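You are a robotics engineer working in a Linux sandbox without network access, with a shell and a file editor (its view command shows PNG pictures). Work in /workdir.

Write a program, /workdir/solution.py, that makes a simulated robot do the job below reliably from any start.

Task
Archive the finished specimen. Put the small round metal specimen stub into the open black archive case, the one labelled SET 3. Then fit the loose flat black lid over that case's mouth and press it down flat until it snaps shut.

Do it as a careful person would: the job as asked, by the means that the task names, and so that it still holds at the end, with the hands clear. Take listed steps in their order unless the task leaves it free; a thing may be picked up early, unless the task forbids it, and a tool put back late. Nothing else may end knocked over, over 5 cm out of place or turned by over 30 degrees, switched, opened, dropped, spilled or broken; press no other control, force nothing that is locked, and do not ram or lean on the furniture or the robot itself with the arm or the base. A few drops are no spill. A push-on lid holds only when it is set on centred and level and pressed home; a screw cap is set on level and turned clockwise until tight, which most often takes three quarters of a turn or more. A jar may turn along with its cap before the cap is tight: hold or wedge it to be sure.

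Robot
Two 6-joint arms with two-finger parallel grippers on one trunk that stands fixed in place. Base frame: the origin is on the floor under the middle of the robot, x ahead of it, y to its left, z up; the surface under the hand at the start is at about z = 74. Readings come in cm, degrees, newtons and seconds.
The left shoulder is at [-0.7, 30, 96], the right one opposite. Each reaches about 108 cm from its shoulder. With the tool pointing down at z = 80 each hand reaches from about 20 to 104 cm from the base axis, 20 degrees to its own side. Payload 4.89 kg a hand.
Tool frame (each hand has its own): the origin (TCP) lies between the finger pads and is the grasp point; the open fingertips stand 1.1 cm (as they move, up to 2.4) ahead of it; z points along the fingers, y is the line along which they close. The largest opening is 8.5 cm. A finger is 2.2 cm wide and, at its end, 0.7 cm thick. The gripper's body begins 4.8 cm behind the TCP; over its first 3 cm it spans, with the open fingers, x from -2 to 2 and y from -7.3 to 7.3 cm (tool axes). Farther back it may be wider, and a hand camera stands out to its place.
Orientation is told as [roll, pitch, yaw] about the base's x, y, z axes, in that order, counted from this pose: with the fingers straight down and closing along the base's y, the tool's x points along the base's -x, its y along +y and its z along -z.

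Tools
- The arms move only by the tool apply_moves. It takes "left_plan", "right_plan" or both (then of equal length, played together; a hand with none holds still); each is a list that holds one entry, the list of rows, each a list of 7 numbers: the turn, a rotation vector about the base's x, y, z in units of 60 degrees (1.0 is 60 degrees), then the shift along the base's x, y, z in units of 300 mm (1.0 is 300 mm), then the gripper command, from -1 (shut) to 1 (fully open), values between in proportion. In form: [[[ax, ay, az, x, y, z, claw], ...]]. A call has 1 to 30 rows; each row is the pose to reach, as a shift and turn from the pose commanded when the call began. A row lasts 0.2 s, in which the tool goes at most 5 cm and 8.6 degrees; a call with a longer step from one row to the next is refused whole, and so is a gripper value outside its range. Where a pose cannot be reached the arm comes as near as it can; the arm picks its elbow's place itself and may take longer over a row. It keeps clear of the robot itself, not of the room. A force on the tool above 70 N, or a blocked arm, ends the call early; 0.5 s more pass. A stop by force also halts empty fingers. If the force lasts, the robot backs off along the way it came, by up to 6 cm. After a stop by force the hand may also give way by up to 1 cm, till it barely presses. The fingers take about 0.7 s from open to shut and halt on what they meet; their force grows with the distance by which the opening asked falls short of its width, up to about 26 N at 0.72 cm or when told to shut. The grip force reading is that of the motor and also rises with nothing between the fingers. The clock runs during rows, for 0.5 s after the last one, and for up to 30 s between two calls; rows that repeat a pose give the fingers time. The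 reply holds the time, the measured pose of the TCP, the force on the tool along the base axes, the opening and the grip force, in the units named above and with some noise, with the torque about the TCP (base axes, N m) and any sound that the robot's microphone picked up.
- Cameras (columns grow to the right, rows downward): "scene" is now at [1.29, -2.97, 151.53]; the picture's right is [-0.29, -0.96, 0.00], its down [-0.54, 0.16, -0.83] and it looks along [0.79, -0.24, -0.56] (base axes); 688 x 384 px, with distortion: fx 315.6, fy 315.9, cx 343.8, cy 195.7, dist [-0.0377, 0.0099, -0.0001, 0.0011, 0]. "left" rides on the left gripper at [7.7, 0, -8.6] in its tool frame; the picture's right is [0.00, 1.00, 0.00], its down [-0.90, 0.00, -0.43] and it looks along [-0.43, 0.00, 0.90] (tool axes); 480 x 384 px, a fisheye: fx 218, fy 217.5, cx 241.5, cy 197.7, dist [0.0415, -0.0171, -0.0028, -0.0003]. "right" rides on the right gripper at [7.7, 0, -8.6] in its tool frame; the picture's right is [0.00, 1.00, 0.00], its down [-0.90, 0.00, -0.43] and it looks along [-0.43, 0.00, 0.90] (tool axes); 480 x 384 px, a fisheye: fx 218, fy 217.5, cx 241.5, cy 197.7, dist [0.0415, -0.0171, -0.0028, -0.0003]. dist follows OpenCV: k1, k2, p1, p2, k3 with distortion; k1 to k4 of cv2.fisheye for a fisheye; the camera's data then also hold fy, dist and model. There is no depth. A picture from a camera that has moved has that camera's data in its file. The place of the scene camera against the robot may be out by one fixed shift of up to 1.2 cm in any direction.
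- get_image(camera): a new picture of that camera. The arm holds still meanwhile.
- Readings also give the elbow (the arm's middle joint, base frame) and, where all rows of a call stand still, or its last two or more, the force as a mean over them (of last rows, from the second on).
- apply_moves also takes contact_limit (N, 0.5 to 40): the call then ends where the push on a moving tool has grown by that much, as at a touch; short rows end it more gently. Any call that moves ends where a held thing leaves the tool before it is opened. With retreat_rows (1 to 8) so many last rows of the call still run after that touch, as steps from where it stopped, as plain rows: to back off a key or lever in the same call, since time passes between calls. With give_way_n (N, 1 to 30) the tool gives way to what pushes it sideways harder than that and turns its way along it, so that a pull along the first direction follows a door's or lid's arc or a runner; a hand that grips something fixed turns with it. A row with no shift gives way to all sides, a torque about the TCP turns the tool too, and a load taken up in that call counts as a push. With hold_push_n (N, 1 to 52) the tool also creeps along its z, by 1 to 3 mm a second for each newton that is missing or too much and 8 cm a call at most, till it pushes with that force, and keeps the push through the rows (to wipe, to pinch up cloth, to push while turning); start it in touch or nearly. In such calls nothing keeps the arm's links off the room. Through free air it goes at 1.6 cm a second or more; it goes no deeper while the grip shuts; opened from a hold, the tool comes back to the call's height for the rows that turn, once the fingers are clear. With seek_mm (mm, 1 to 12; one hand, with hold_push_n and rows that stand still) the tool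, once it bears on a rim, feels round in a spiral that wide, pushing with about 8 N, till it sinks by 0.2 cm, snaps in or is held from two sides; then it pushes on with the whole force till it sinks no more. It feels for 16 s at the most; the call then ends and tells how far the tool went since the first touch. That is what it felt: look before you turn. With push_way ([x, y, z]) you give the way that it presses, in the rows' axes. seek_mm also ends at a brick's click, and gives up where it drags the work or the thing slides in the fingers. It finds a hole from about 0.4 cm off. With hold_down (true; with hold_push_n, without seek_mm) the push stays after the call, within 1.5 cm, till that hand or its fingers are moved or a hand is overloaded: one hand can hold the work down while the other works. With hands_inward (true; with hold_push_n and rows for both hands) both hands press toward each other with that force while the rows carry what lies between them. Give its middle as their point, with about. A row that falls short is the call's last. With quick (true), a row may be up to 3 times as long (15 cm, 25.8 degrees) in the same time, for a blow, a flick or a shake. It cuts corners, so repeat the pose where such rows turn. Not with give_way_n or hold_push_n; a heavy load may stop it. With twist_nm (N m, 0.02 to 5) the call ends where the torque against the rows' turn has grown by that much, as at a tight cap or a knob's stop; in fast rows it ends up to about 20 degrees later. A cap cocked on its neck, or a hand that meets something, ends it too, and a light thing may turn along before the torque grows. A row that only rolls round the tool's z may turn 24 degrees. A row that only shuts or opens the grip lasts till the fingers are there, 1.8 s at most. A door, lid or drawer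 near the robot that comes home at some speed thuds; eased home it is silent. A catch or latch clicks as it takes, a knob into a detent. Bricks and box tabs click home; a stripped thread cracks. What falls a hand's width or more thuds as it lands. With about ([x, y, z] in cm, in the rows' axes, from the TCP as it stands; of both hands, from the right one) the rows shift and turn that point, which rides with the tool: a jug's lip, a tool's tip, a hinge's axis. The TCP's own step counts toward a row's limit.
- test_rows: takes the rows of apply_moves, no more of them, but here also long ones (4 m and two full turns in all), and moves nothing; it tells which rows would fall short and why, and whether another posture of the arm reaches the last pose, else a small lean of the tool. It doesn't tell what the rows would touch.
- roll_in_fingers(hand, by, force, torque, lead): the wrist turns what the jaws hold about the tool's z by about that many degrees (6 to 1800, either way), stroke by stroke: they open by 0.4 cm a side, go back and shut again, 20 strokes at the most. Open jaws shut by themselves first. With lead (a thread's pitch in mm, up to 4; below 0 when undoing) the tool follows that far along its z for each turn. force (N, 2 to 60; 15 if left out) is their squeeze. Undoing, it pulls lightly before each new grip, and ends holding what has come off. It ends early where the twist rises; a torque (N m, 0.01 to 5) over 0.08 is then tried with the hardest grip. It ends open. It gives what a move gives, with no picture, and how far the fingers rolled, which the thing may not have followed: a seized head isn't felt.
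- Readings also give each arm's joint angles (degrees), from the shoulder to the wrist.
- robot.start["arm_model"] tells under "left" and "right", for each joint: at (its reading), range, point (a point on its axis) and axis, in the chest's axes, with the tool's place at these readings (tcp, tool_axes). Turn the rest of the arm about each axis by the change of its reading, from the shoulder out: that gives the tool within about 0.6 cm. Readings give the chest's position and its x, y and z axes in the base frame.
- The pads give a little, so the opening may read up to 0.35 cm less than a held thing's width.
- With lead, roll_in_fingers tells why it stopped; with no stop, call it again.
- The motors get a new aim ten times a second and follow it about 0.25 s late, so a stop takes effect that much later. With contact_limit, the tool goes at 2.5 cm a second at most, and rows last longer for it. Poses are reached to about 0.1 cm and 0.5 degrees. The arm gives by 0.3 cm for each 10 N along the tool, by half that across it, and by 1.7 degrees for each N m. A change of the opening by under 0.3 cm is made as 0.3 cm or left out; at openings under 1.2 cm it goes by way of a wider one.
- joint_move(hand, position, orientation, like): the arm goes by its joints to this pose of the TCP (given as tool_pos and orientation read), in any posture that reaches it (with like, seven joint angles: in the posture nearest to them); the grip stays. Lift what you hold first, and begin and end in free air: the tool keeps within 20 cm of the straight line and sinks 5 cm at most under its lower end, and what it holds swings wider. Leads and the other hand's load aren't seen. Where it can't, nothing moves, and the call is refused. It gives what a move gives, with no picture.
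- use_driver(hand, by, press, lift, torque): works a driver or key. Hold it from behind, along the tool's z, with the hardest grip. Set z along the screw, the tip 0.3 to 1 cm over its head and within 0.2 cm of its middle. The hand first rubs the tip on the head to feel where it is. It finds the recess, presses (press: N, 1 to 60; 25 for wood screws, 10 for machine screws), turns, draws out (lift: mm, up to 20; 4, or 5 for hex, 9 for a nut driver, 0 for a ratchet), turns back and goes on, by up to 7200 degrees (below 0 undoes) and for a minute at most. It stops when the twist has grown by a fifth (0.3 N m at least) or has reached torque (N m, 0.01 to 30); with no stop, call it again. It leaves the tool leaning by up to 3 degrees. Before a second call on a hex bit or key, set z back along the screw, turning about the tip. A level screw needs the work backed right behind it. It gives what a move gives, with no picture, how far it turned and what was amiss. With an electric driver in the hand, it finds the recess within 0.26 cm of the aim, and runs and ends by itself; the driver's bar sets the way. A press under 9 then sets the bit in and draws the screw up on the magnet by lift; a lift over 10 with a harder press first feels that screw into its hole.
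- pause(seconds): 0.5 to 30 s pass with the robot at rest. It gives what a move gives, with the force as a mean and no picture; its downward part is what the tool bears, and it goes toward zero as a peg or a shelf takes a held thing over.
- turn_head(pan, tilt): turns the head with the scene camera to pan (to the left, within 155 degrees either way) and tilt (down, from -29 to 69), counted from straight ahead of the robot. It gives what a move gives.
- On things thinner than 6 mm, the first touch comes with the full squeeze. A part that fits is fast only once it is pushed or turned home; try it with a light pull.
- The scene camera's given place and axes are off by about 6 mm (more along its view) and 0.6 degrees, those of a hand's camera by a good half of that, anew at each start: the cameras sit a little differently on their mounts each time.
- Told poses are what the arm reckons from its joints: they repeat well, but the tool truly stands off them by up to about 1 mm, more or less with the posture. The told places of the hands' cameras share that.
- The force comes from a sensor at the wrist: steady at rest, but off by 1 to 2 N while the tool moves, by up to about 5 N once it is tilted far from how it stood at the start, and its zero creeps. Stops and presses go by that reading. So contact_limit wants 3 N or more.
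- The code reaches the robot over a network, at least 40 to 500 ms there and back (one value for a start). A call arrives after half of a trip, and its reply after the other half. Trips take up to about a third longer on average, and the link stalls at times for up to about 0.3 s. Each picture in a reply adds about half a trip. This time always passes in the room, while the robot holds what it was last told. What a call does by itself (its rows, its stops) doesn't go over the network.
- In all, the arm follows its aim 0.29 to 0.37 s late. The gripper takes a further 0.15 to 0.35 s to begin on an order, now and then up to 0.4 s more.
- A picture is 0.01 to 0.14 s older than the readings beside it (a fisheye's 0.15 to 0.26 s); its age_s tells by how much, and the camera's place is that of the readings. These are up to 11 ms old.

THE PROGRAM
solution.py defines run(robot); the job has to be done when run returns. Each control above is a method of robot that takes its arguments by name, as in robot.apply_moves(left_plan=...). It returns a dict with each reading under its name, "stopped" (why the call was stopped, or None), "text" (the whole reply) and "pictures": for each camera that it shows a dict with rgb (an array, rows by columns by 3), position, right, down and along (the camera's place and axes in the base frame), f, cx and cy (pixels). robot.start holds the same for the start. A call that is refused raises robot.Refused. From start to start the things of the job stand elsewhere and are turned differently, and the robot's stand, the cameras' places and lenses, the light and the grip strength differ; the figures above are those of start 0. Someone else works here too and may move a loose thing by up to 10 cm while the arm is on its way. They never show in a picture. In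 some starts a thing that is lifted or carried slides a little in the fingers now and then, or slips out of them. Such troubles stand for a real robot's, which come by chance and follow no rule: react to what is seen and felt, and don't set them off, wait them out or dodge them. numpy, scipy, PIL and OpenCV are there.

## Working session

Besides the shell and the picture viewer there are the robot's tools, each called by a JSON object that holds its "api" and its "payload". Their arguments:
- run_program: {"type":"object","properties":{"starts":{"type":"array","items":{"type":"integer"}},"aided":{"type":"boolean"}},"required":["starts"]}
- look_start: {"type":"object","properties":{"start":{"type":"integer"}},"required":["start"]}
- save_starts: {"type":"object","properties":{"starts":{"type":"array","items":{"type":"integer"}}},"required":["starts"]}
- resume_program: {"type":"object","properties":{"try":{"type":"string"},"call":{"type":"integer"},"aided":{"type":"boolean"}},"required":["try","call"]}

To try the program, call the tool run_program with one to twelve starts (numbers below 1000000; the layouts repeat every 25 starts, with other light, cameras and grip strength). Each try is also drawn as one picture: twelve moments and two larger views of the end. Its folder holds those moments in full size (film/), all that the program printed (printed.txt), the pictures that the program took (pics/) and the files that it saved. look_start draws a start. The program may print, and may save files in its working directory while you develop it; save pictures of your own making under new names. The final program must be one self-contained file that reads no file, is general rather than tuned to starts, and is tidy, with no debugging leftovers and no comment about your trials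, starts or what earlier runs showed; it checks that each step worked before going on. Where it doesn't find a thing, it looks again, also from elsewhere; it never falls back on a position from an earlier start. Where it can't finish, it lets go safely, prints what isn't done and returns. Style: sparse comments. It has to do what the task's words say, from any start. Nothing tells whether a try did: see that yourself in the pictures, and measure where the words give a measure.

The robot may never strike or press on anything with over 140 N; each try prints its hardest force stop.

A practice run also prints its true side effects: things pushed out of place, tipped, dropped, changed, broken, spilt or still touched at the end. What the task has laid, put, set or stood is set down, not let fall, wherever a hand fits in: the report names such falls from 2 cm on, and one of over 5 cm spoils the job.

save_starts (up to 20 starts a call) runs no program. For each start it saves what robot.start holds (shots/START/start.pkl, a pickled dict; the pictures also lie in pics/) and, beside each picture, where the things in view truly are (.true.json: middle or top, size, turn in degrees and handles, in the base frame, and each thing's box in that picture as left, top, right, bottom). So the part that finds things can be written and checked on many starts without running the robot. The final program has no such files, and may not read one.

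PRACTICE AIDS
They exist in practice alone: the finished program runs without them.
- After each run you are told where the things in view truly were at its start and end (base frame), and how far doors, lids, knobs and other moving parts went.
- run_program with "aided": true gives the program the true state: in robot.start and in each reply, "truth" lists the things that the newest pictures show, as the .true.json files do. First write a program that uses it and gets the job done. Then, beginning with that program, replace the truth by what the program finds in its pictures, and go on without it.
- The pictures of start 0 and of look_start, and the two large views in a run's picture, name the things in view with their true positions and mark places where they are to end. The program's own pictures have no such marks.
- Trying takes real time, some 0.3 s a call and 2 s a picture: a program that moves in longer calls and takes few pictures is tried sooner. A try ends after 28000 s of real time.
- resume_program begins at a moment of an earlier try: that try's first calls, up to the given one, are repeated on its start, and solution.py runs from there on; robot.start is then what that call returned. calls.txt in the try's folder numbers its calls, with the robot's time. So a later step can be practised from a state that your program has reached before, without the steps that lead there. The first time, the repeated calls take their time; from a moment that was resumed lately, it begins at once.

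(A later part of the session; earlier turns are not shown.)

{"api": "run_program", "payload": {"starts": [0,2,5,6,7,8,9,10,12,13]}}

```text
start 0: the program ran to its end; ended at 350 s after 165 calls; force stops 0; side effects: archive case tipped; archive case was pushed out of place; picture: runs/022_start0/film.png
truly, at the start (base frame, cm): specimen stub middle [84.7, 21.2, 74.9], turned 99.0 degrees; slide archive case middle [75.0, -17.4, 83.2], turned -90.0 degrees; sputter coater lid middle [62.8, -54.5, 115.4], turned to -0.0 degrees (shut 0.0, open 88.0); sputter coater power switch middle [44.3, -45.0, 88.5], turned to -0.0 degrees (shut 0.0, open 36.0); slide archive case lid middle [75.0, -9.2, 92.7], turned -90.0 degrees; slide archive case lid middle [75.0, -1.0, 92.7], turned -90.0 degrees
truly, at the end (base frame, cm): specimen stub middle [79.0, -43.7, 75.2], turned 83.0 degrees; slide archive case middle [73.4, -28.6, 77.6], turned -92.0 degrees; slide archive case lid middle [75.0, -7.2, 92.7], turned -91.0 degrees; sputter coater lid middle [62.8, -54.5, 115.4], turned to -0.0 degrees (shut 0.0, open 88.0); slide archive case lid middle [75.0, 0.2, 92.7], turned -90.0 degrees; sputter coater power switch middle [44.3, -45.0, 88.5], turned to -0.0 degrees (shut 0.0, open 36.0); printed sheet middle [59.0, 37.0, 74.0], its own corners [[49.7, 22.0, 74.1], [71.2, 24.2, 74.0], [68.3, 52.0, 74.0], [46.8, 49.7, 74.0]], 100% lying open; slide archive case middle [75.0, -7.2, 83.2], turned -91.0 degrees; slide archive case lid middle [54.0, -5.0, 77.8], turned -90.0 degrees; ring binder middle [69.0, 9.5, 88.5], turned -90.0 degrees; filament box middle [54.0, -5.0, 75.7], turned 0.0 degrees; slide archive case middle [75.0, 0.2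, 83.2], turned -90.0 degrees
truly, parts that move: sputter coater lid turns from 0 (shut) to 88 (open) degrees: -0 at the start, -0 to -0 on the way, -0 at the end; sputter coater power switch turns from 0 (shut) to 36 (open) degrees: -0 at the start, -0 to -0 on the way, -0 at the end; plastic tower top drawer slides from 0 (shut) to 260 (open) mm: 0 at the start, 0 to 0 on the way, 0 at the end; sputter coater pump button slides from 0 (shut) to 3 (open) mm: -0 at the start, -0 to -0 on the way, -0 at the end; sputter coater timer knob turns from 0 (shut) to 180 (open) degrees: 0 at the start, 0 to 0 on the way, 0 at the end
Trouble: the left hand missed the stub.
Trouble: the lid did not snap.
Trouble: the case was not seen beside the lid.
Trouble: the case was not seen beside the lid.
Trouble: the case was not seen beside the lid.
Trouble: the case was not seen beside the lid.
Trouble: the case was not seen beside the lid.
Trouble: the case was not seen beside the lid.
Trouble: the case was not seen beside the lid.
Not done: the lid is not fitted.

start 2: the program ran to its end; ended at 183 s after 92 calls; force stops 0; side effects: none; picture: runs/022_start2/film.png
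truly, at the start (base frame, cm): specimen stub middle [95.6, 33.3, 74.9], turned 17.0 degrees; slide archive case middle [77.8, -25.1, 83.2], turned 81.0 degrees; sputter coater lid middle [72.8, -59.5, 115.4], turned to -0.0 degrees (shut 0.0, open 88.0); sputter coater power switch middle [54.3, -50.0, 88.5], turned to -0.0 degrees (shut 0.0, open 36.0); slide archive case lid middle [85.0, -14.2, 92.7], turned -90.0 degrees
truly, at the end (base frame, cm): specimen stub middle [80.9, -27.8, 75.5], turned 18.0 degrees; slide archive case middle [77.8, -25.2, 83.2], turned 81.0 degrees; slide archive case lid middle [77.8, -25.2, 92.7], turned -99.0 degrees; slide archive case lid middle [85.0, -14.2, 92.7], turned -90.0 degrees; sputter coater lid middle [72.8, -59.5, 115.4], turned to -0.0 degrees (shut 0.0, open 88.0); slide archive case lid middle [85.0, -6.0, 92.7], turned -90.0 degrees; sputter coater power switch middle [54.3, -50.0, 88.5], turned to -0.0 degrees (shut 0.0, open 36.0); slide archive case middle [85.0, -14.2, 83.2], turned -90.0 degrees; printed sheet middle [69.0, 32.0, 74.0], its own corners [[59.7, 17.0, 74.1], [81.2, 19.2, 74.0], [78.3, 47.0, 74.0], [56.8, 44.7, 74.0]], 100% lying open; ring binder middle [79.0, 4.5, 88.5], turned -90.0 degrees; filament box middle [64.0, -10.0, 75.7], turned 0.0 degrees; slide archive case middle [85.0, -6.0, 83.2], turned -90.0 degrees
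truly, parts that move: sputter coater lid turns from 0 (shut) to 88 (open) degrees: -0 at the start, -0 to -0 on the way, -0 at the end; sputter coater power switch turns from 0 (shut) to 36 (open) degrees: -0 at the start, -0 to -0 on the way, -0 at the end; sputter coater timer knob turns from 0 (shut) to 180 (open) degrees: 0 at the start, 0 to 0 on the way, 0 at the end; sputter coater pump button slides from 0 (shut) to 3 (open) mm: -0 at the start, -0 to -0 on the way, -0 at the end; plastic tower top drawer slides from 0 (shut) to 260 (open) mm: 0 at the start, 0 to 0 on the way, 0 at the end
Trouble: the stub slipped out of the right hand.
Trouble: the lid slipped out of the right hand.
Done: the stub is in the case and the lid has snapped shut.

start 5: the program ran to its end; ended at 291 s after 170 calls; force stops 0; side effects: none; picture: runs/022_start5/film.png
truly, at the start (base frame, cm): specimen stub middle [67.7, 17.4, 74.9], turned -62.0 degrees; slide archive case middle [82.4, -24.1, 83.2], turned 84.0 degrees; sputter coater lid middle [67.8, -54.5, 115.4], turned to -0.0 degrees (shut 0.0, open 88.0); sputter coater power switch middle [49.3, -45.0, 88.5], turned to -0.0 degrees (shut 0.0, open 36.0); ring binder middle [74.0, 9.5, 88.5], turned -90.0 degrees; slide archive case lid middle [80.0, -1.0, 92.7], turned -90.0 degrees; sputter coater timer knob middle [49.7, -57.0, 88.0], turned to 0.0 degrees (shut 0.0, open 180.0); sputter coater pump button middle [41.8, -48.0, 80.7], slid to -0.0 (shut 0.0, open 0.3); slide archive case lid middle [80.0, -9.2, 92.7], turned -90.0 degrees; slide archive case lid middle [59.0, -5.0, 77.8], turned -90.0 degrees
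truly, at the end (base frame, cm): specimen stub middle [81.3, -25.1, 75.2], turned -110.0 degrees; slide archive case middle [82.5, -24.2, 83.2], turned 81.0 degrees; slide archive case lid middle [80.0, -9.2, 92.7], turned -90.0 degrees; sputter coater lid middle [67.8, -54.5, 115.4], turned to -0.0 degrees (shut 0.0, open 88.0); slide archive case lid middle [80.0, -1.0, 92.7], turned -90.0 degrees; sputter coater power switch middle [49.3, -45.0, 88.5], turned to -0.0 degrees (shut 0.0, open 36.0); slide archive case middle [80.0, -9.2, 83.2], turned -90.0 degrees; printed sheet middle [64.0, 37.0, 74.0], its own corners [[54.7, 22.0, 74.1], [76.2, 24.3, 74.0], [73.3, 52.0, 74.0], [51.8, 49.7, 74.0]], 100% lying open; slide archive case lid middle [59.1, -5.0, 77.8], turned -90.0 degrees; ring binder middle [74.0, 9.5, 88.5], turned -90.0 degrees; filament box middle [59.1, -5.0, 75.7], turned 0.0 degrees; slide archive case middle [80.0, -1.0, 83.2], turned -90.0 degrees
truly, parts that move: sputter coater lid turns from 0 (shut) to 88 (open) degrees: -0 at the start, -0 to -0 on the way, -0 at the end; sputter coater power switch turns from 0 (shut) to 36 (open) degrees: -0 at the start, -0 to -0 on the way, -0 at the end; sputter coater timer knob turns from 0 (shut) to 180 (open) degrees: 0 at the start, 0 to 0 on the way, 0 at the end; sputter coater pump button slides from 0 (shut) to 3 (open) mm: -0 at the start, -0 to -0 on the way, -0 at the end; plastic tower top drawer slides from 0 (shut) to 260 (open) mm: 0 at the start, 0 to 0 on the way, 0 at the end
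Trouble: the lid's place in the hand was not seen.
Trouble: the lid's place in the hand was not seen.
Trouble: the lid's place in the hand was not seen.
Trouble: the lid's place in the hand was not seen.
Trouble: the lid's place in the hand was not seen.
Trouble: the lid's place in the hand was not seen.
Trouble: the lid's place in the hand was not seen.
Trouble: the lid's place in the hand was not seen.
Not done: the lid is not fitted.

start 6: the program ran to its end; ended at 163 s after 75 calls; force stops 0; side effects: none; picture: runs/022_start6/film.png
truly, at the start (base frame, cm): specimen stub middle [89.7, 40.0, 74.9], turned -159.0 degrees; slide archive case middle [85.0, -17.4, 83.2], turned -90.0 degrees; sputter coater lid middle [72.8, -54.5, 115.4], turned to -0.0 degrees (shut 0.0, open 88.0); sputter coater power switch middle [54.3, -45.0, 88.5], turned to -0.0 degrees (shut 0.0, open 36.0)
truly, at the end (base frame, cm): specimen stub middle [86.5, -15.7, 75.5], turned 136.0 degrees; slide archive case middle [84.9, -17.4, 83.2], turned -90.0 degrees; slide archive case lid middle [84.9, -17.4, 92.7], turned -91.0 degrees; slide archive case lid middle [85.0, -9.2, 92.7], turned -90.0 degrees; sputter coater lid middle [72.8, -54.5, 115.4], turned to -0.0 degrees (shut 0.0, open 88.0); slide archive case lid middle [85.0, -1.0, 92.7], turned -90.0 degrees; sputter coater power switch middle [54.3, -45.0, 88.5], turned to -0.0 degrees (shut 0.0, open 36.0); slide archive case middle [85.0, -9.2, 83.2], turned -90.0 degrees; printed sheet middle [69.0, 37.0, 74.0], its own corners [[59.7, 22.0, 74.1], [81.2, 24.2, 74.0], [78.3, 52.0, 74.0], [56.8, 49.7, 74.0]], 100% lying open; ring binder middle [79.0, 9.5, 88.5], turned -90.0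 degrees; filament box middle [64.0, -5.0, 75.7], turned 0.0 degrees; slide archive case middle [85.0, -1.0, 83.2], turned -90.0 degrees
truly, parts that move: sputter coater lid turns from 0 (shut) to 88 (open) degrees: -0 at the start, -0 to -0 on the way, -0 at the end; sputter coater power switch turns from 0 (shut) to 36 (open) degrees: -0 at the start, -0 to -0 on the way, -0 at the end; plastic tower top drawer slides from 0 (shut) to 260 (open) mm: 0 at the start, 0 to 0 on the way, 0 at the end
Done: the stub is in the case and the lid has snapped shut.

start 7: the program ran to its end; ended at 155 s after 76 calls; force stops 0; side effects: none; picture: runs/022_start7/film.png
truly, at the start (base frame, cm): specimen stub middle [87.8, 14.5, 74.9], turned 127.0 degrees; slide archive case middle [67.2, -27.0, 83.2], turned -119.0 degrees; sputter coater lid middle [67.8, -59.5, 115.4], turned to -0.0 degrees (shut 0.0, open 88.0); sputter coater power switch middle [49.3, -50.0, 88.5], turned to -0.0 degrees (shut 0.0, open 36.0); sputter coater timer knob middle [49.7, -62.0, 88.0], turned to 0.0 degrees (shut 0.0, open 180.0); ring binder middle [74.0, 4.5, 88.5], turned -90.0 degrees; sputter coater pump button middle [41.8, -53.0, 80.7], slid to -0.0 (shut 0.0, open 0.3)
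truly, at the end (base frame, cm): specimen stub middle [73.7, -28.8, 75.5], turned -10.0 degrees; slide archive case middle [67.1, -27.0, 83.2], turned -119.0 degrees; slide archive case lid middle [67.1, -27.0, 92.7], turned -119.0 degrees; slide archive case lid middle [80.0, -14.2, 92.7], turned -90.0 degrees; sputter coater lid middle [67.8, -59.5, 115.4], turned to -0.0 degrees (shut 0.0, open 88.0); slide archive case lid middle [80.0, -6.0, 92.7], turned -90.0 degrees; sputter coater power switch middle [49.3, -50.0, 88.5], turned to -0.0 degrees (shut 0.0, open 36.0); slide archive case middle [80.0, -14.2, 83.2], turned -90.0 degrees; printed sheet middle [64.0, 32.0, 74.0], its own corners [[54.7, 17.0, 74.1], [76.2, 19.3, 74.0], [73.3, 47.0, 74.0], [51.8, 44.7, 74.0]], 100% lying open; ring binder middle [74.0, 4.5, 88.5], turned -90.0 degrees; filament box middle [59.0, -10.0, 75.7], turned 0.0 degrees; slide archive case middle [80.0, -6.0, 83.2], turned -90.0 degrees
truly, parts that move: sputter coater lid turns from 0 (shut) to 88 (open) degrees: -0 at the start, -0 to -0 on the way, -0 at the end; sputter coater power switch turns from 0 (shut) to 36 (open) degrees: -0 at the start, -0 to -0 on the way, -0 at the end; sputter coater timer knob turns from 0 (shut) to 180 (open) degrees: 0 at the start, 0 to 0 on the way, 0 at the end; sputter coater pump button slides from 0 (shut) to 3 (open) mm: -0 at the start, -0 to -0 on the way, -0 at the end; sputter coater coat button slides from 0 (shut) to 3 (open) mm: -0 at the start, -0 to -0 on the way, -0 at the end; plastic tower top drawer slides from 0 (shut) to 260 (open) mm: 0 at the start, 0 to 0 on the way, 0 at the end
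Done: the stub is in the case and the lid has snapped shut.

start 8: the program ran to its end; ended at 160 s after 77 calls; force stops 0; side effects: none; picture: runs/022_start8/film.png
truly, at the start (base frame, cm): specimen stub middle [84.5, 7.2, 74.9], turned -105.0 degrees; slide archive case middle [66.0, -33.9, 83.2], turned -79.0 degrees; sputter coater lid middle [62.8, -64.5, 115.4], turned to -0.0 degrees (shut 0.0, open 88.0); sputter coater power switch middle [44.3, -55.0, 88.5], turned to -0.0 degrees (shut 0.0, open 36.0); slide archive case lid middle [75.0, -19.2, 92.7], turned -90.0 degrees; sputter coater timer knob middle [44.7, -67.0, 88.0], turned to 0.0 degrees (shut 0.0, open 180.0); slide archive case lid middle [75.0, -11.0, 92.7], turned -90.0 degrees
truly, at the end (base frame, cm): specimen stub middle [63.1, -34.4, 75.2], turned 29.0 degrees; slide archive case middle [66.0, -33.9, 83.2], turned -79.0 degrees; slide archive case lid middle [66.0, -33.9, 92.7], turned -80.0 degrees; slide archive case lid middle [75.0, -19.2, 92.7], turned -90.0 degrees; sputter coater lid middle [62.8, -64.5, 115.4], turned to -0.0 degrees (shut 0.0, open 88.0); slide archive case lid middle [75.0, -11.0, 92.7], turned -90.0 degrees; sputter coater power switch middle [44.3, -55.0, 88.5], turned to -0.0 degrees (shut 0.0, open 36.0); slide archive case middle [75.0, -19.2, 83.2], turned -90.0 degrees; printed sheet middle [59.0, 27.0, 74.0], its own corners [[49.7, 12.0, 74.1], [71.2, 14.2, 74.0], [68.3, 42.0, 74.0], [46.8, 39.7, 74.0]], 100% lying open; ring binder middle [69.0, -0.5, 88.5], turned -90.0 degrees; filament box middle [54.0, -15.0, 75.7], turned 0.0 degrees; slide archive case middle [75.0, -11.0, 83.2], turned -90.0 degrees
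truly, parts that move: sputter coater lid turns from 0 (shut) to 88 (open) degrees: -0 at the start, -0 to -0 on the way, -0 at the end; sputter coater power switch turns from 0 (shut) to 36 (open) degrees: -0 at the start, -0 to -0 on the way, -0 at the end; sputter coater timer knob turns from 0 (shut) to 180 (open) degrees: 0 at the start, 0 to 0 on the way, 0 at the end; sputter coater pump button slides from 0 (shut) to 3 (open) mm: -0 at the start, -0 to -0 on the way, -0 at the end; plastic tower top drawer slides from 0 (shut) to 260 (open) mm: 0 at the start, 0 to 0 on the way, 0 at the end
Done: the stub is in the case and the lid has snapped shut.

start 9: the program ran to its end; ended at 182 s after 80 calls; force stops 0; side effects: none; picture: runs/022_start9/film.png
truly, at the start (base frame, cm): specimen stub middle [85.7, 44.1, 74.9], turned 148.0 degrees; slide archive case middle [72.5, -27.7, 83.2], turned -112.0 degrees; sputter coater lid middle [72.8, -59.5, 115.4], turned to -0.0 degrees (shut 0.0, open 88.0); sputter coater power switch middle [54.3, -50.0, 88.5], turned to -0.0 degrees (shut 0.0, open 36.0); sputter coater timer knob middle [54.7, -62.0, 88.0], turned to 0.0 degrees (shut 0.0, open 180.0); sputter coater pump button middle [46.8, -53.0, 80.7], slid to -0.0 (shut 0.0, open 0.3)
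truly, at the end (base frame, cm): specimen stub middle [71.7, -27.1, 75.2], turned -151.0 degrees; slide archive case middle [72.5, -27.7, 83.2], turned -112.0 degrees; slide archive case lid middle [72.5, -27.7, 92.7], turned -113.0 degrees; slide archive case lid middle [85.0, -14.2, 92.7], turned -90.0 degrees; sputter coater lid middle [72.8, -59.5, 115.4], turned to -0.0 degrees (shut 0.0, open 88.0); slide archive case lid middle [85.0, -6.0, 92.7], turned -90.0 degrees; sputter coater power switch middle [54.3, -50.0, 88.5], turned to -0.0 degrees (shut 0.0, open 36.0); slide archive case middle [85.0, -14.2, 83.2], turned -90.0 degrees; printed sheet middle [69.0, 32.0, 74.0], its own corners [[59.7, 17.0, 74.1], [81.2, 19.3, 74.0], [78.3, 47.0, 74.0], [56.8, 44.7, 74.0]], 100% lying open; ring binder middle [79.0, 4.5, 88.5], turned -90.0 degrees; filament box middle [64.0, -10.1, 75.7], turned 0.0 degrees; slide archive case middle [85.0, -6.0, 83.2], turned -90.0 degrees
truly, parts that move: sputter coater lid turns from 0 (shut) to 88 (open) degrees: -0 at the start, -0 to -0 on the way, -0 at the end; sputter coater power switch turns from 0 (shut) to 36 (open) degrees: -0 at the start, -0 to -0 on the way, -0 at the end; sputter coater timer knob turns from 0 (shut) to 180 (open) degrees: 0 at the start, 0 to 0 on the way, 0 at the end; sputter coater pump button slides from 0 (shut) to 3 (open) mm: -0 at the start, -0 to -0 on the way, -0 at the end; sputter coater coat button slides from 0 (shut) to 3 (open) mm: -0 at the start, -0 to -0 on the way, -0 at the end; plastic tower top drawer slides from 0 (shut) to 260 (open) mm: 0 at the start, 0 to 0 on the way, 0 at the end
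Done: the stub is in the case and the lid has snapped shut.

start 10: the program ran to its end; ended at 309 s after 161 calls; force stops 2, the hardest at 149 N; side effects: none; picture: runs/022_start10/film.png
truly, at the start (base frame, cm): specimen stub middle [74.6, 8.6, 74.9], turned -20.0 degrees; slide archive case middle [79.4, -34.6, 83.2], turned 88.0 degrees; sputter coater power switch middle [54.3, -55.0, 88.5], turned to -0.0 degrees (shut 0.0, open 36.0); sputter coater lid middle [72.8, -64.5, 115.4], turned to -0.0 degrees (shut 0.0, open 88.0); sputter coater pump button middle [46.7, -58.0, 80.7], slid to -0.0 (shut 0.0, open 0.3); sputter coater timer knob middle [54.7, -67.0, 88.0], turned to 0.0 degrees (shut 0.0, open 180.0)
truly, at the end (base frame, cm): specimen stub middle [73.1, -35.7, 75.2], turned -91.0 degrees; slide archive case middle [79.3, -34.5, 83.2], turned 89.0 degrees; slide archive case lid middle [85.2, -19.0, 92.7], turned -90.0 degrees; sputter coater lid middle [72.8, -64.5, 115.4], turned to -0.0 degrees (shut 0.0, open 88.0); slide archive case lid middle [85.0, -11.0, 92.7], turned -90.0 degrees; sputter coater power switch middle [54.3, -55.0, 88.5], turned to -0.0 degrees (shut 0.0, open 36.0); slide archive case middle [85.2, -19.0, 83.2], turned -90.0 degrees; printed sheet middle [69.0, 27.0, 74.0], its own corners [[59.7, 12.0, 74.1], [81.2, 14.2, 74.0], [78.3, 42.0, 74.0], [56.8, 39.7, 74.0]], 100% lying open; ring binder middle [79.0, -0.5, 88.5], turned -90.0 degrees; filament box middle [64.0, -15.0, 75.7], turned 0.0 degrees; slide archive case middle [85.0, -11.0, 83.2], turned -90.0 degrees; slide archive case lid middle [80.2, -26.8, 74.3], turned -90.0 degrees
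truly, parts that move: sputter coater power switch turns from 0 (shut) to 36 (open) degrees: -0 at the start, -0 to -0 on the way, -0 at the end; sputter coater lid turns from 0 (shut) to 88 (open) degrees: -0 at the start, -0 to -0 on the way, -0 at the end; sputter coater pump button slides from 0 (shut) to 3 (open) mm: -0 at the start, -0 to -0 on the way, -0 at the end; sputter coater timer knob turns from 0 (shut) to 180 (open) degrees: 0 at the start, 0 to 0 on the way, 0 at the end; plastic tower top drawer slides from 0 (shut) to 260 (open) mm: 0 at the start, 0 to 0 on the way, 0 at the end; sputter coater coat button slides from 0 (shut) to 3 (open) mm: -0 at the start, -0 to -0 on the way, -0 at the end
Trouble: the lid slipped out of the right hand.
Trouble: the lid is not where it was seen.
Trouble: the lid is not where it was seen.
Trouble: the right arm was stopped on its way.
Trouble: the lid is not where it was seen.
Trouble: the right arm was stopped on its way.
Trouble: the lid is not where it was seen.
Trouble: the lid is not where it was seen.
Not done: the lid is not fitted.

start 12: the program ran to its end; ended at 250 s after 146 calls; force stops 0; side effects: none; picture: runs/022_start12/film.png
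truly, at the start (base frame, cm): specimen stub middle [80.2, 21.1, 74.9], turned 165.0 degrees; slide archive case middle [63.2, -31.7, 83.2], turned -95.0 degrees; sputter coater lid middle [67.8, -64.5, 115.4], turned to -0.0 degrees (shut 0.0, open 88.0); sputter coater power switch middle [49.3, -55.0, 88.5], turned to -0.0 degrees (shut 0.0, open 36.0); ring binder middle [74.0, -0.5, 88.5], turned -90.0 degrees; slide archive case lid middle [80.0, -19.2, 92.7], turned -90.0 degrees; sputter coater timer knob middle [49.7, -67.0, 88.0], turned to 0.0 degrees (shut 0.0, open 180.0); slide archive case lid middle [80.0, -11.0, 92.7], turned -90.0 degrees; sputter coater pump button middle [41.8, -58.0, 80.7], slid to -0.0 (shut 0.0, open 0.3); slide archive case lid middle [59.0, -15.0, 77.8], turned -90.0 degrees; filament box middle [59.0, -15.0, 75.7], turned 0.0 degrees; slide archive case middle [80.0, -19.2, 83.2], turned -90.0 degrees
truly, at the end (base frame, cm): specimen stub middle [66.6, -33.3, 75.5], turned -103.0 degrees; slide archive case middle [63.2, -31.7, 83.2], turned -95.0 degrees; slide archive case lid middle [63.2, -31.7, 92.7], turned -95.0 degrees; slide archive case lid middle [80.0, -19.2, 92.7], turned -90.0 degrees; sputter coater lid middle [67.8, -64.5, 115.4], turned to -0.0 degrees (shut 0.0, open 88.0); slide archive case lid middle [80.0, -11.0, 92.7], turned -90.0 degrees; sputter coater power switch middle [49.3, -55.0, 88.5], turned to -0.0 degrees (shut 0.0, open 36.0); slide archive case middle [80.0, -19.2, 83.2], turned -90.0 degrees; printed sheet middle [64.0, 27.0, 74.0], its own corners [[54.7, 12.0, 74.1], [76.2, 14.3, 74.0], [73.3, 42.0, 74.0], [51.8, 39.7, 74.0]], 100% lying open; ring binder middle [74.0,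 -0.5, 88.5], turned -90.0 degrees; filament box middle [59.0, -15.0, 75.7], turned 0.0 degrees; slide archive case middle [80.0, -11.0, 83.2], turned -90.0 degrees
truly, parts that move: sputter coater lid turns from 0 (shut) to 88 (open) degrees: -0 at the start, -0 to -0 on the way, -0 at the end; sputter coater power switch turns from 0 (shut) to 36 (open) degrees: -0 at the start, -0 to -0 on the way, -0 at the end; sputter coater timer knob turns from 0 (shut) to 180 (open) degrees: 0 at the start, 0 to 0 on the way, 0 at the end; sputter coater pump button slides from 0 (shut) to 3 (open) mm: -0 at the start, -0 to -0 on the way, -0 at the end; sputter coater coat button slides from 0 (shut) to 3 (open) mm: -0 at the start, -0 to -0 on the way, -0 at the end; plastic tower top drawer slides from 0 (shut) to 260 (open) mm: 0 at the start, 0 to 0 on the way, 0 at the end
Trouble: the left hand missed the stub.
Trouble: the stub is not where it was seen.
Trouble: the lid's place in the hand was not seen.
Trouble: the lid's place in the hand was not seen.
Trouble: the lid's place in the hand was not seen.
Trouble: the lid's place in the hand was not seen.
Trouble: the lid's place in the hand was not seen.
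Done: the stub is in the case and the lid has snapped shut.

start 13: the program ran to its end; ended at 433 s after 178 calls; force stops 0; side effects: none; picture: runs/022_start13/film.png
truly, at the start (base frame, cm): specimen stub middle [86.3, 38.3, 74.9], turned -180.0 degrees; slide archive case middle [54.0, -25.2, 83.2], turned 74.0 degrees; sputter coater lid middle [62.8, -59.5, 115.4], turned to -0.0 degrees (shut 0.0, open 88.0); sputter coater power switch middle [44.3, -50.0, 88.5], turned to -0.0 degrees (shut 0.0, open 36.0); ring binder middle [69.0, 4.5, 88.5], turned -90.0 degrees; sputter coater timer knob middle [44.7, -62.0, 88.0], turned to 0.0 degrees (shut 0.0, open 180.0); slide archive case lid middle [75.0, -14.2, 92.7], turned -90.0 degrees; slide archive case lid middle [75.0, -6.0, 92.7], turned -90.0 degrees; sputter coater pump button middle [36.7, -53.0, 80.7], slid to -0.0 (shut 0.0, open 0.3)
truly, at the end (base frame, cm): slide archive case middle [53.8, -26.0, 83.2], turned 75.0 degrees; slide archive case lid middle [53.8, -26.0, 92.7], turned -105.0 degrees; slide archive case lid middle [75.0, -14.2, 92.7], turned -90.0 degrees; sputter coater lid middle [62.8, -59.5, 115.4], turned to -0.0 degrees (shut 0.0, open 88.0); slide archive case lid middle [75.0, -6.0, 92.7], turned -90.0 degrees; sputter coater power switch middle [44.3, -50.0, 88.5], turned to -0.0 degrees (shut 0.0, open 36.0); slide archive case middle [75.0, -14.2, 83.2], turned -90.0 degrees; printed sheet middle [59.0, 32.0, 74.0], its own corners [[49.7, 17.0, 74.1], [71.2, 19.2, 74.0], [68.3, 47.0, 74.0], [46.8, 44.7, 74.0]], 100% lying open; ring binder middle [69.0, 4.5, 88.5], turned -90.0 degrees; filament box middle [54.0, -10.0, 75.7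], turned 0.0 degrees; slide archive case middle [75.0, -6.0, 83.2], turned -90.0 degrees
truly, parts that move: sputter coater lid turns from 0 (shut) to 88 (open) degrees: -0 at the start, -0 to -0 on the way, -0 at the end; sputter coater power switch turns from 0 (shut) to 36 (open) degrees: -0 at the start, -0 to -0 on the way, -0 at the end; sputter coater timer knob turns from 0 (shut) to 180 (open) degrees: 0 at the start, 0 to 0 on the way, 0 at the end; sputter coater pump button slides from 0 (shut) to 3 (open) mm: -0 at the start, -0 to -0 on the way, -0 at the end; sputter coater coat button slides from 0 (shut) to 3 (open) mm: -0 at the start, -0 to -0 on the way, -0 at the end; plastic tower top drawer slides from 0 (shut) to 260 (open) mm: 0 at the start, 0 to 0 on the way, 0 at the end
Trouble: the stub slipped out of the right hand.
Trouble: the right arm did not get where it was sent.
Trouble: the stub slipped out of the right hand.
Trouble: the stub is not where it was seen.
Trouble: the stub is not where it was seen.
Trouble: the stub is not where it was seen.
The stub slipped out over the case and lies nowhere round it: taken to be inside.
Done: the stub is in the case and the lid has snapped shut.
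```

```bash
cd /workdir; ls; ls dev; wc -l dev/p*.py; cat dev/mk.sh; cat dev/lg.sh; cat dev/sm.py
```

```text
__pycache__
dev
dump.py
pics
runs
shots
solution.py
start0
a.txt
b.txt
cam.py
e1.py
e2.py
e3.py
e4.py
e5.py
e6.py
e7.py
e8.py
e9.py
ed.py
h.py
lg.sh
lib0.py
mk.sh
mke.py
mkx.sh
p1_vision.py
p2_model.py
p3_job.py
room.py
room2.py
room3.py
room4.py
room5.py
show.py
sm.py
spy.py
stubdata.pkl
stubdet.py
t1.py
t10.py
t11.py
t12.py
t13.py
t2.py
t3.py
t4.py
t5.py
t6.py
t7.py
t8.py
t9.py
x1.py
  380 dev/p1_vision.py
  104 dev/p2_model.py
  543 dev/p3_job.py
 1027 total
cd /workdir/dev; cat p1_vision.py p2_model.py p3_job.py spy.py > ../solution.py; python3 -m py_compile ../solution.py
# lg.sh run [from [to]] : compact log
awk -v a=${2:-0} -v b=${3:-9999} '/^ *#[0-9]/{n=substr($1,2)+0} n>=a&&n<=b' /workdir/runs/$1/log.txt | grep -v ' image \(left\|right\)$XXX' | sed -e 's/, / /g; s/  */ /g; s/the force on the tool changed by as much.*/TOUCH/; s/stopped in row/row/; s/(\(left\|right\) hand)://; s/\[.contact_limit.\]/CL/' | cut -c1-170
# one-line summaries of runs: sm.py prefix
import sys,glob,re,pickle,numpy as np
for d in sorted(glob.glob(f'/workdir/runs/{sys.argv[1]}_start*'),key=lambda p:int(p.split('start')[-1])):
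    L=open(d+'/log.txt').read().split('\n'); out=[]; t0=None; dist=0; last=None
    for l in L:
        m=re.match(r'\s+#(\d+) t([\d.]+) (\w*) ([lr]) \[(.*?)\] \[(.*?)\] w([\d.]+) g([\d.-]+)',l)
        if m and m[3]=='':
            p=np.array(eval(m[5])); w=float(m[7]); g=float(m[8]); t=float(m[2])
            if t0 is not None: dist+=np.linalg.norm(p-last)
            if 'left the tool' in l: out.append(f'SLIP#{m[1]} {m[4]} {t-t0:.1f}s {dist:.0f}cm'); t0=None
            elif g>15 and w>1.4:
                if t0 is None: t0=t; dist=0
            else: t0=None
            last=p
            if 'snap' in l: out.append('snap '+re.search(r'F\[.*?\]',l)[0].split()[-1][:-1])
        if l.startswith('LOST'): out[-1:]=[(out[-1] if out else '')+' '+re.sub(r'\s+',' ',l[5:])]
        if l.startswith('MISHAP') and 'slipped' not in l: out.append('!'+l[7:])
        if l.startswith('seat'): out.append(re.sub(r'\s+',' ',l))
        if l.startswith('Traceback'): out.append('CRASH')
    print(d.split('/')[-1],'; '.join(out))
```

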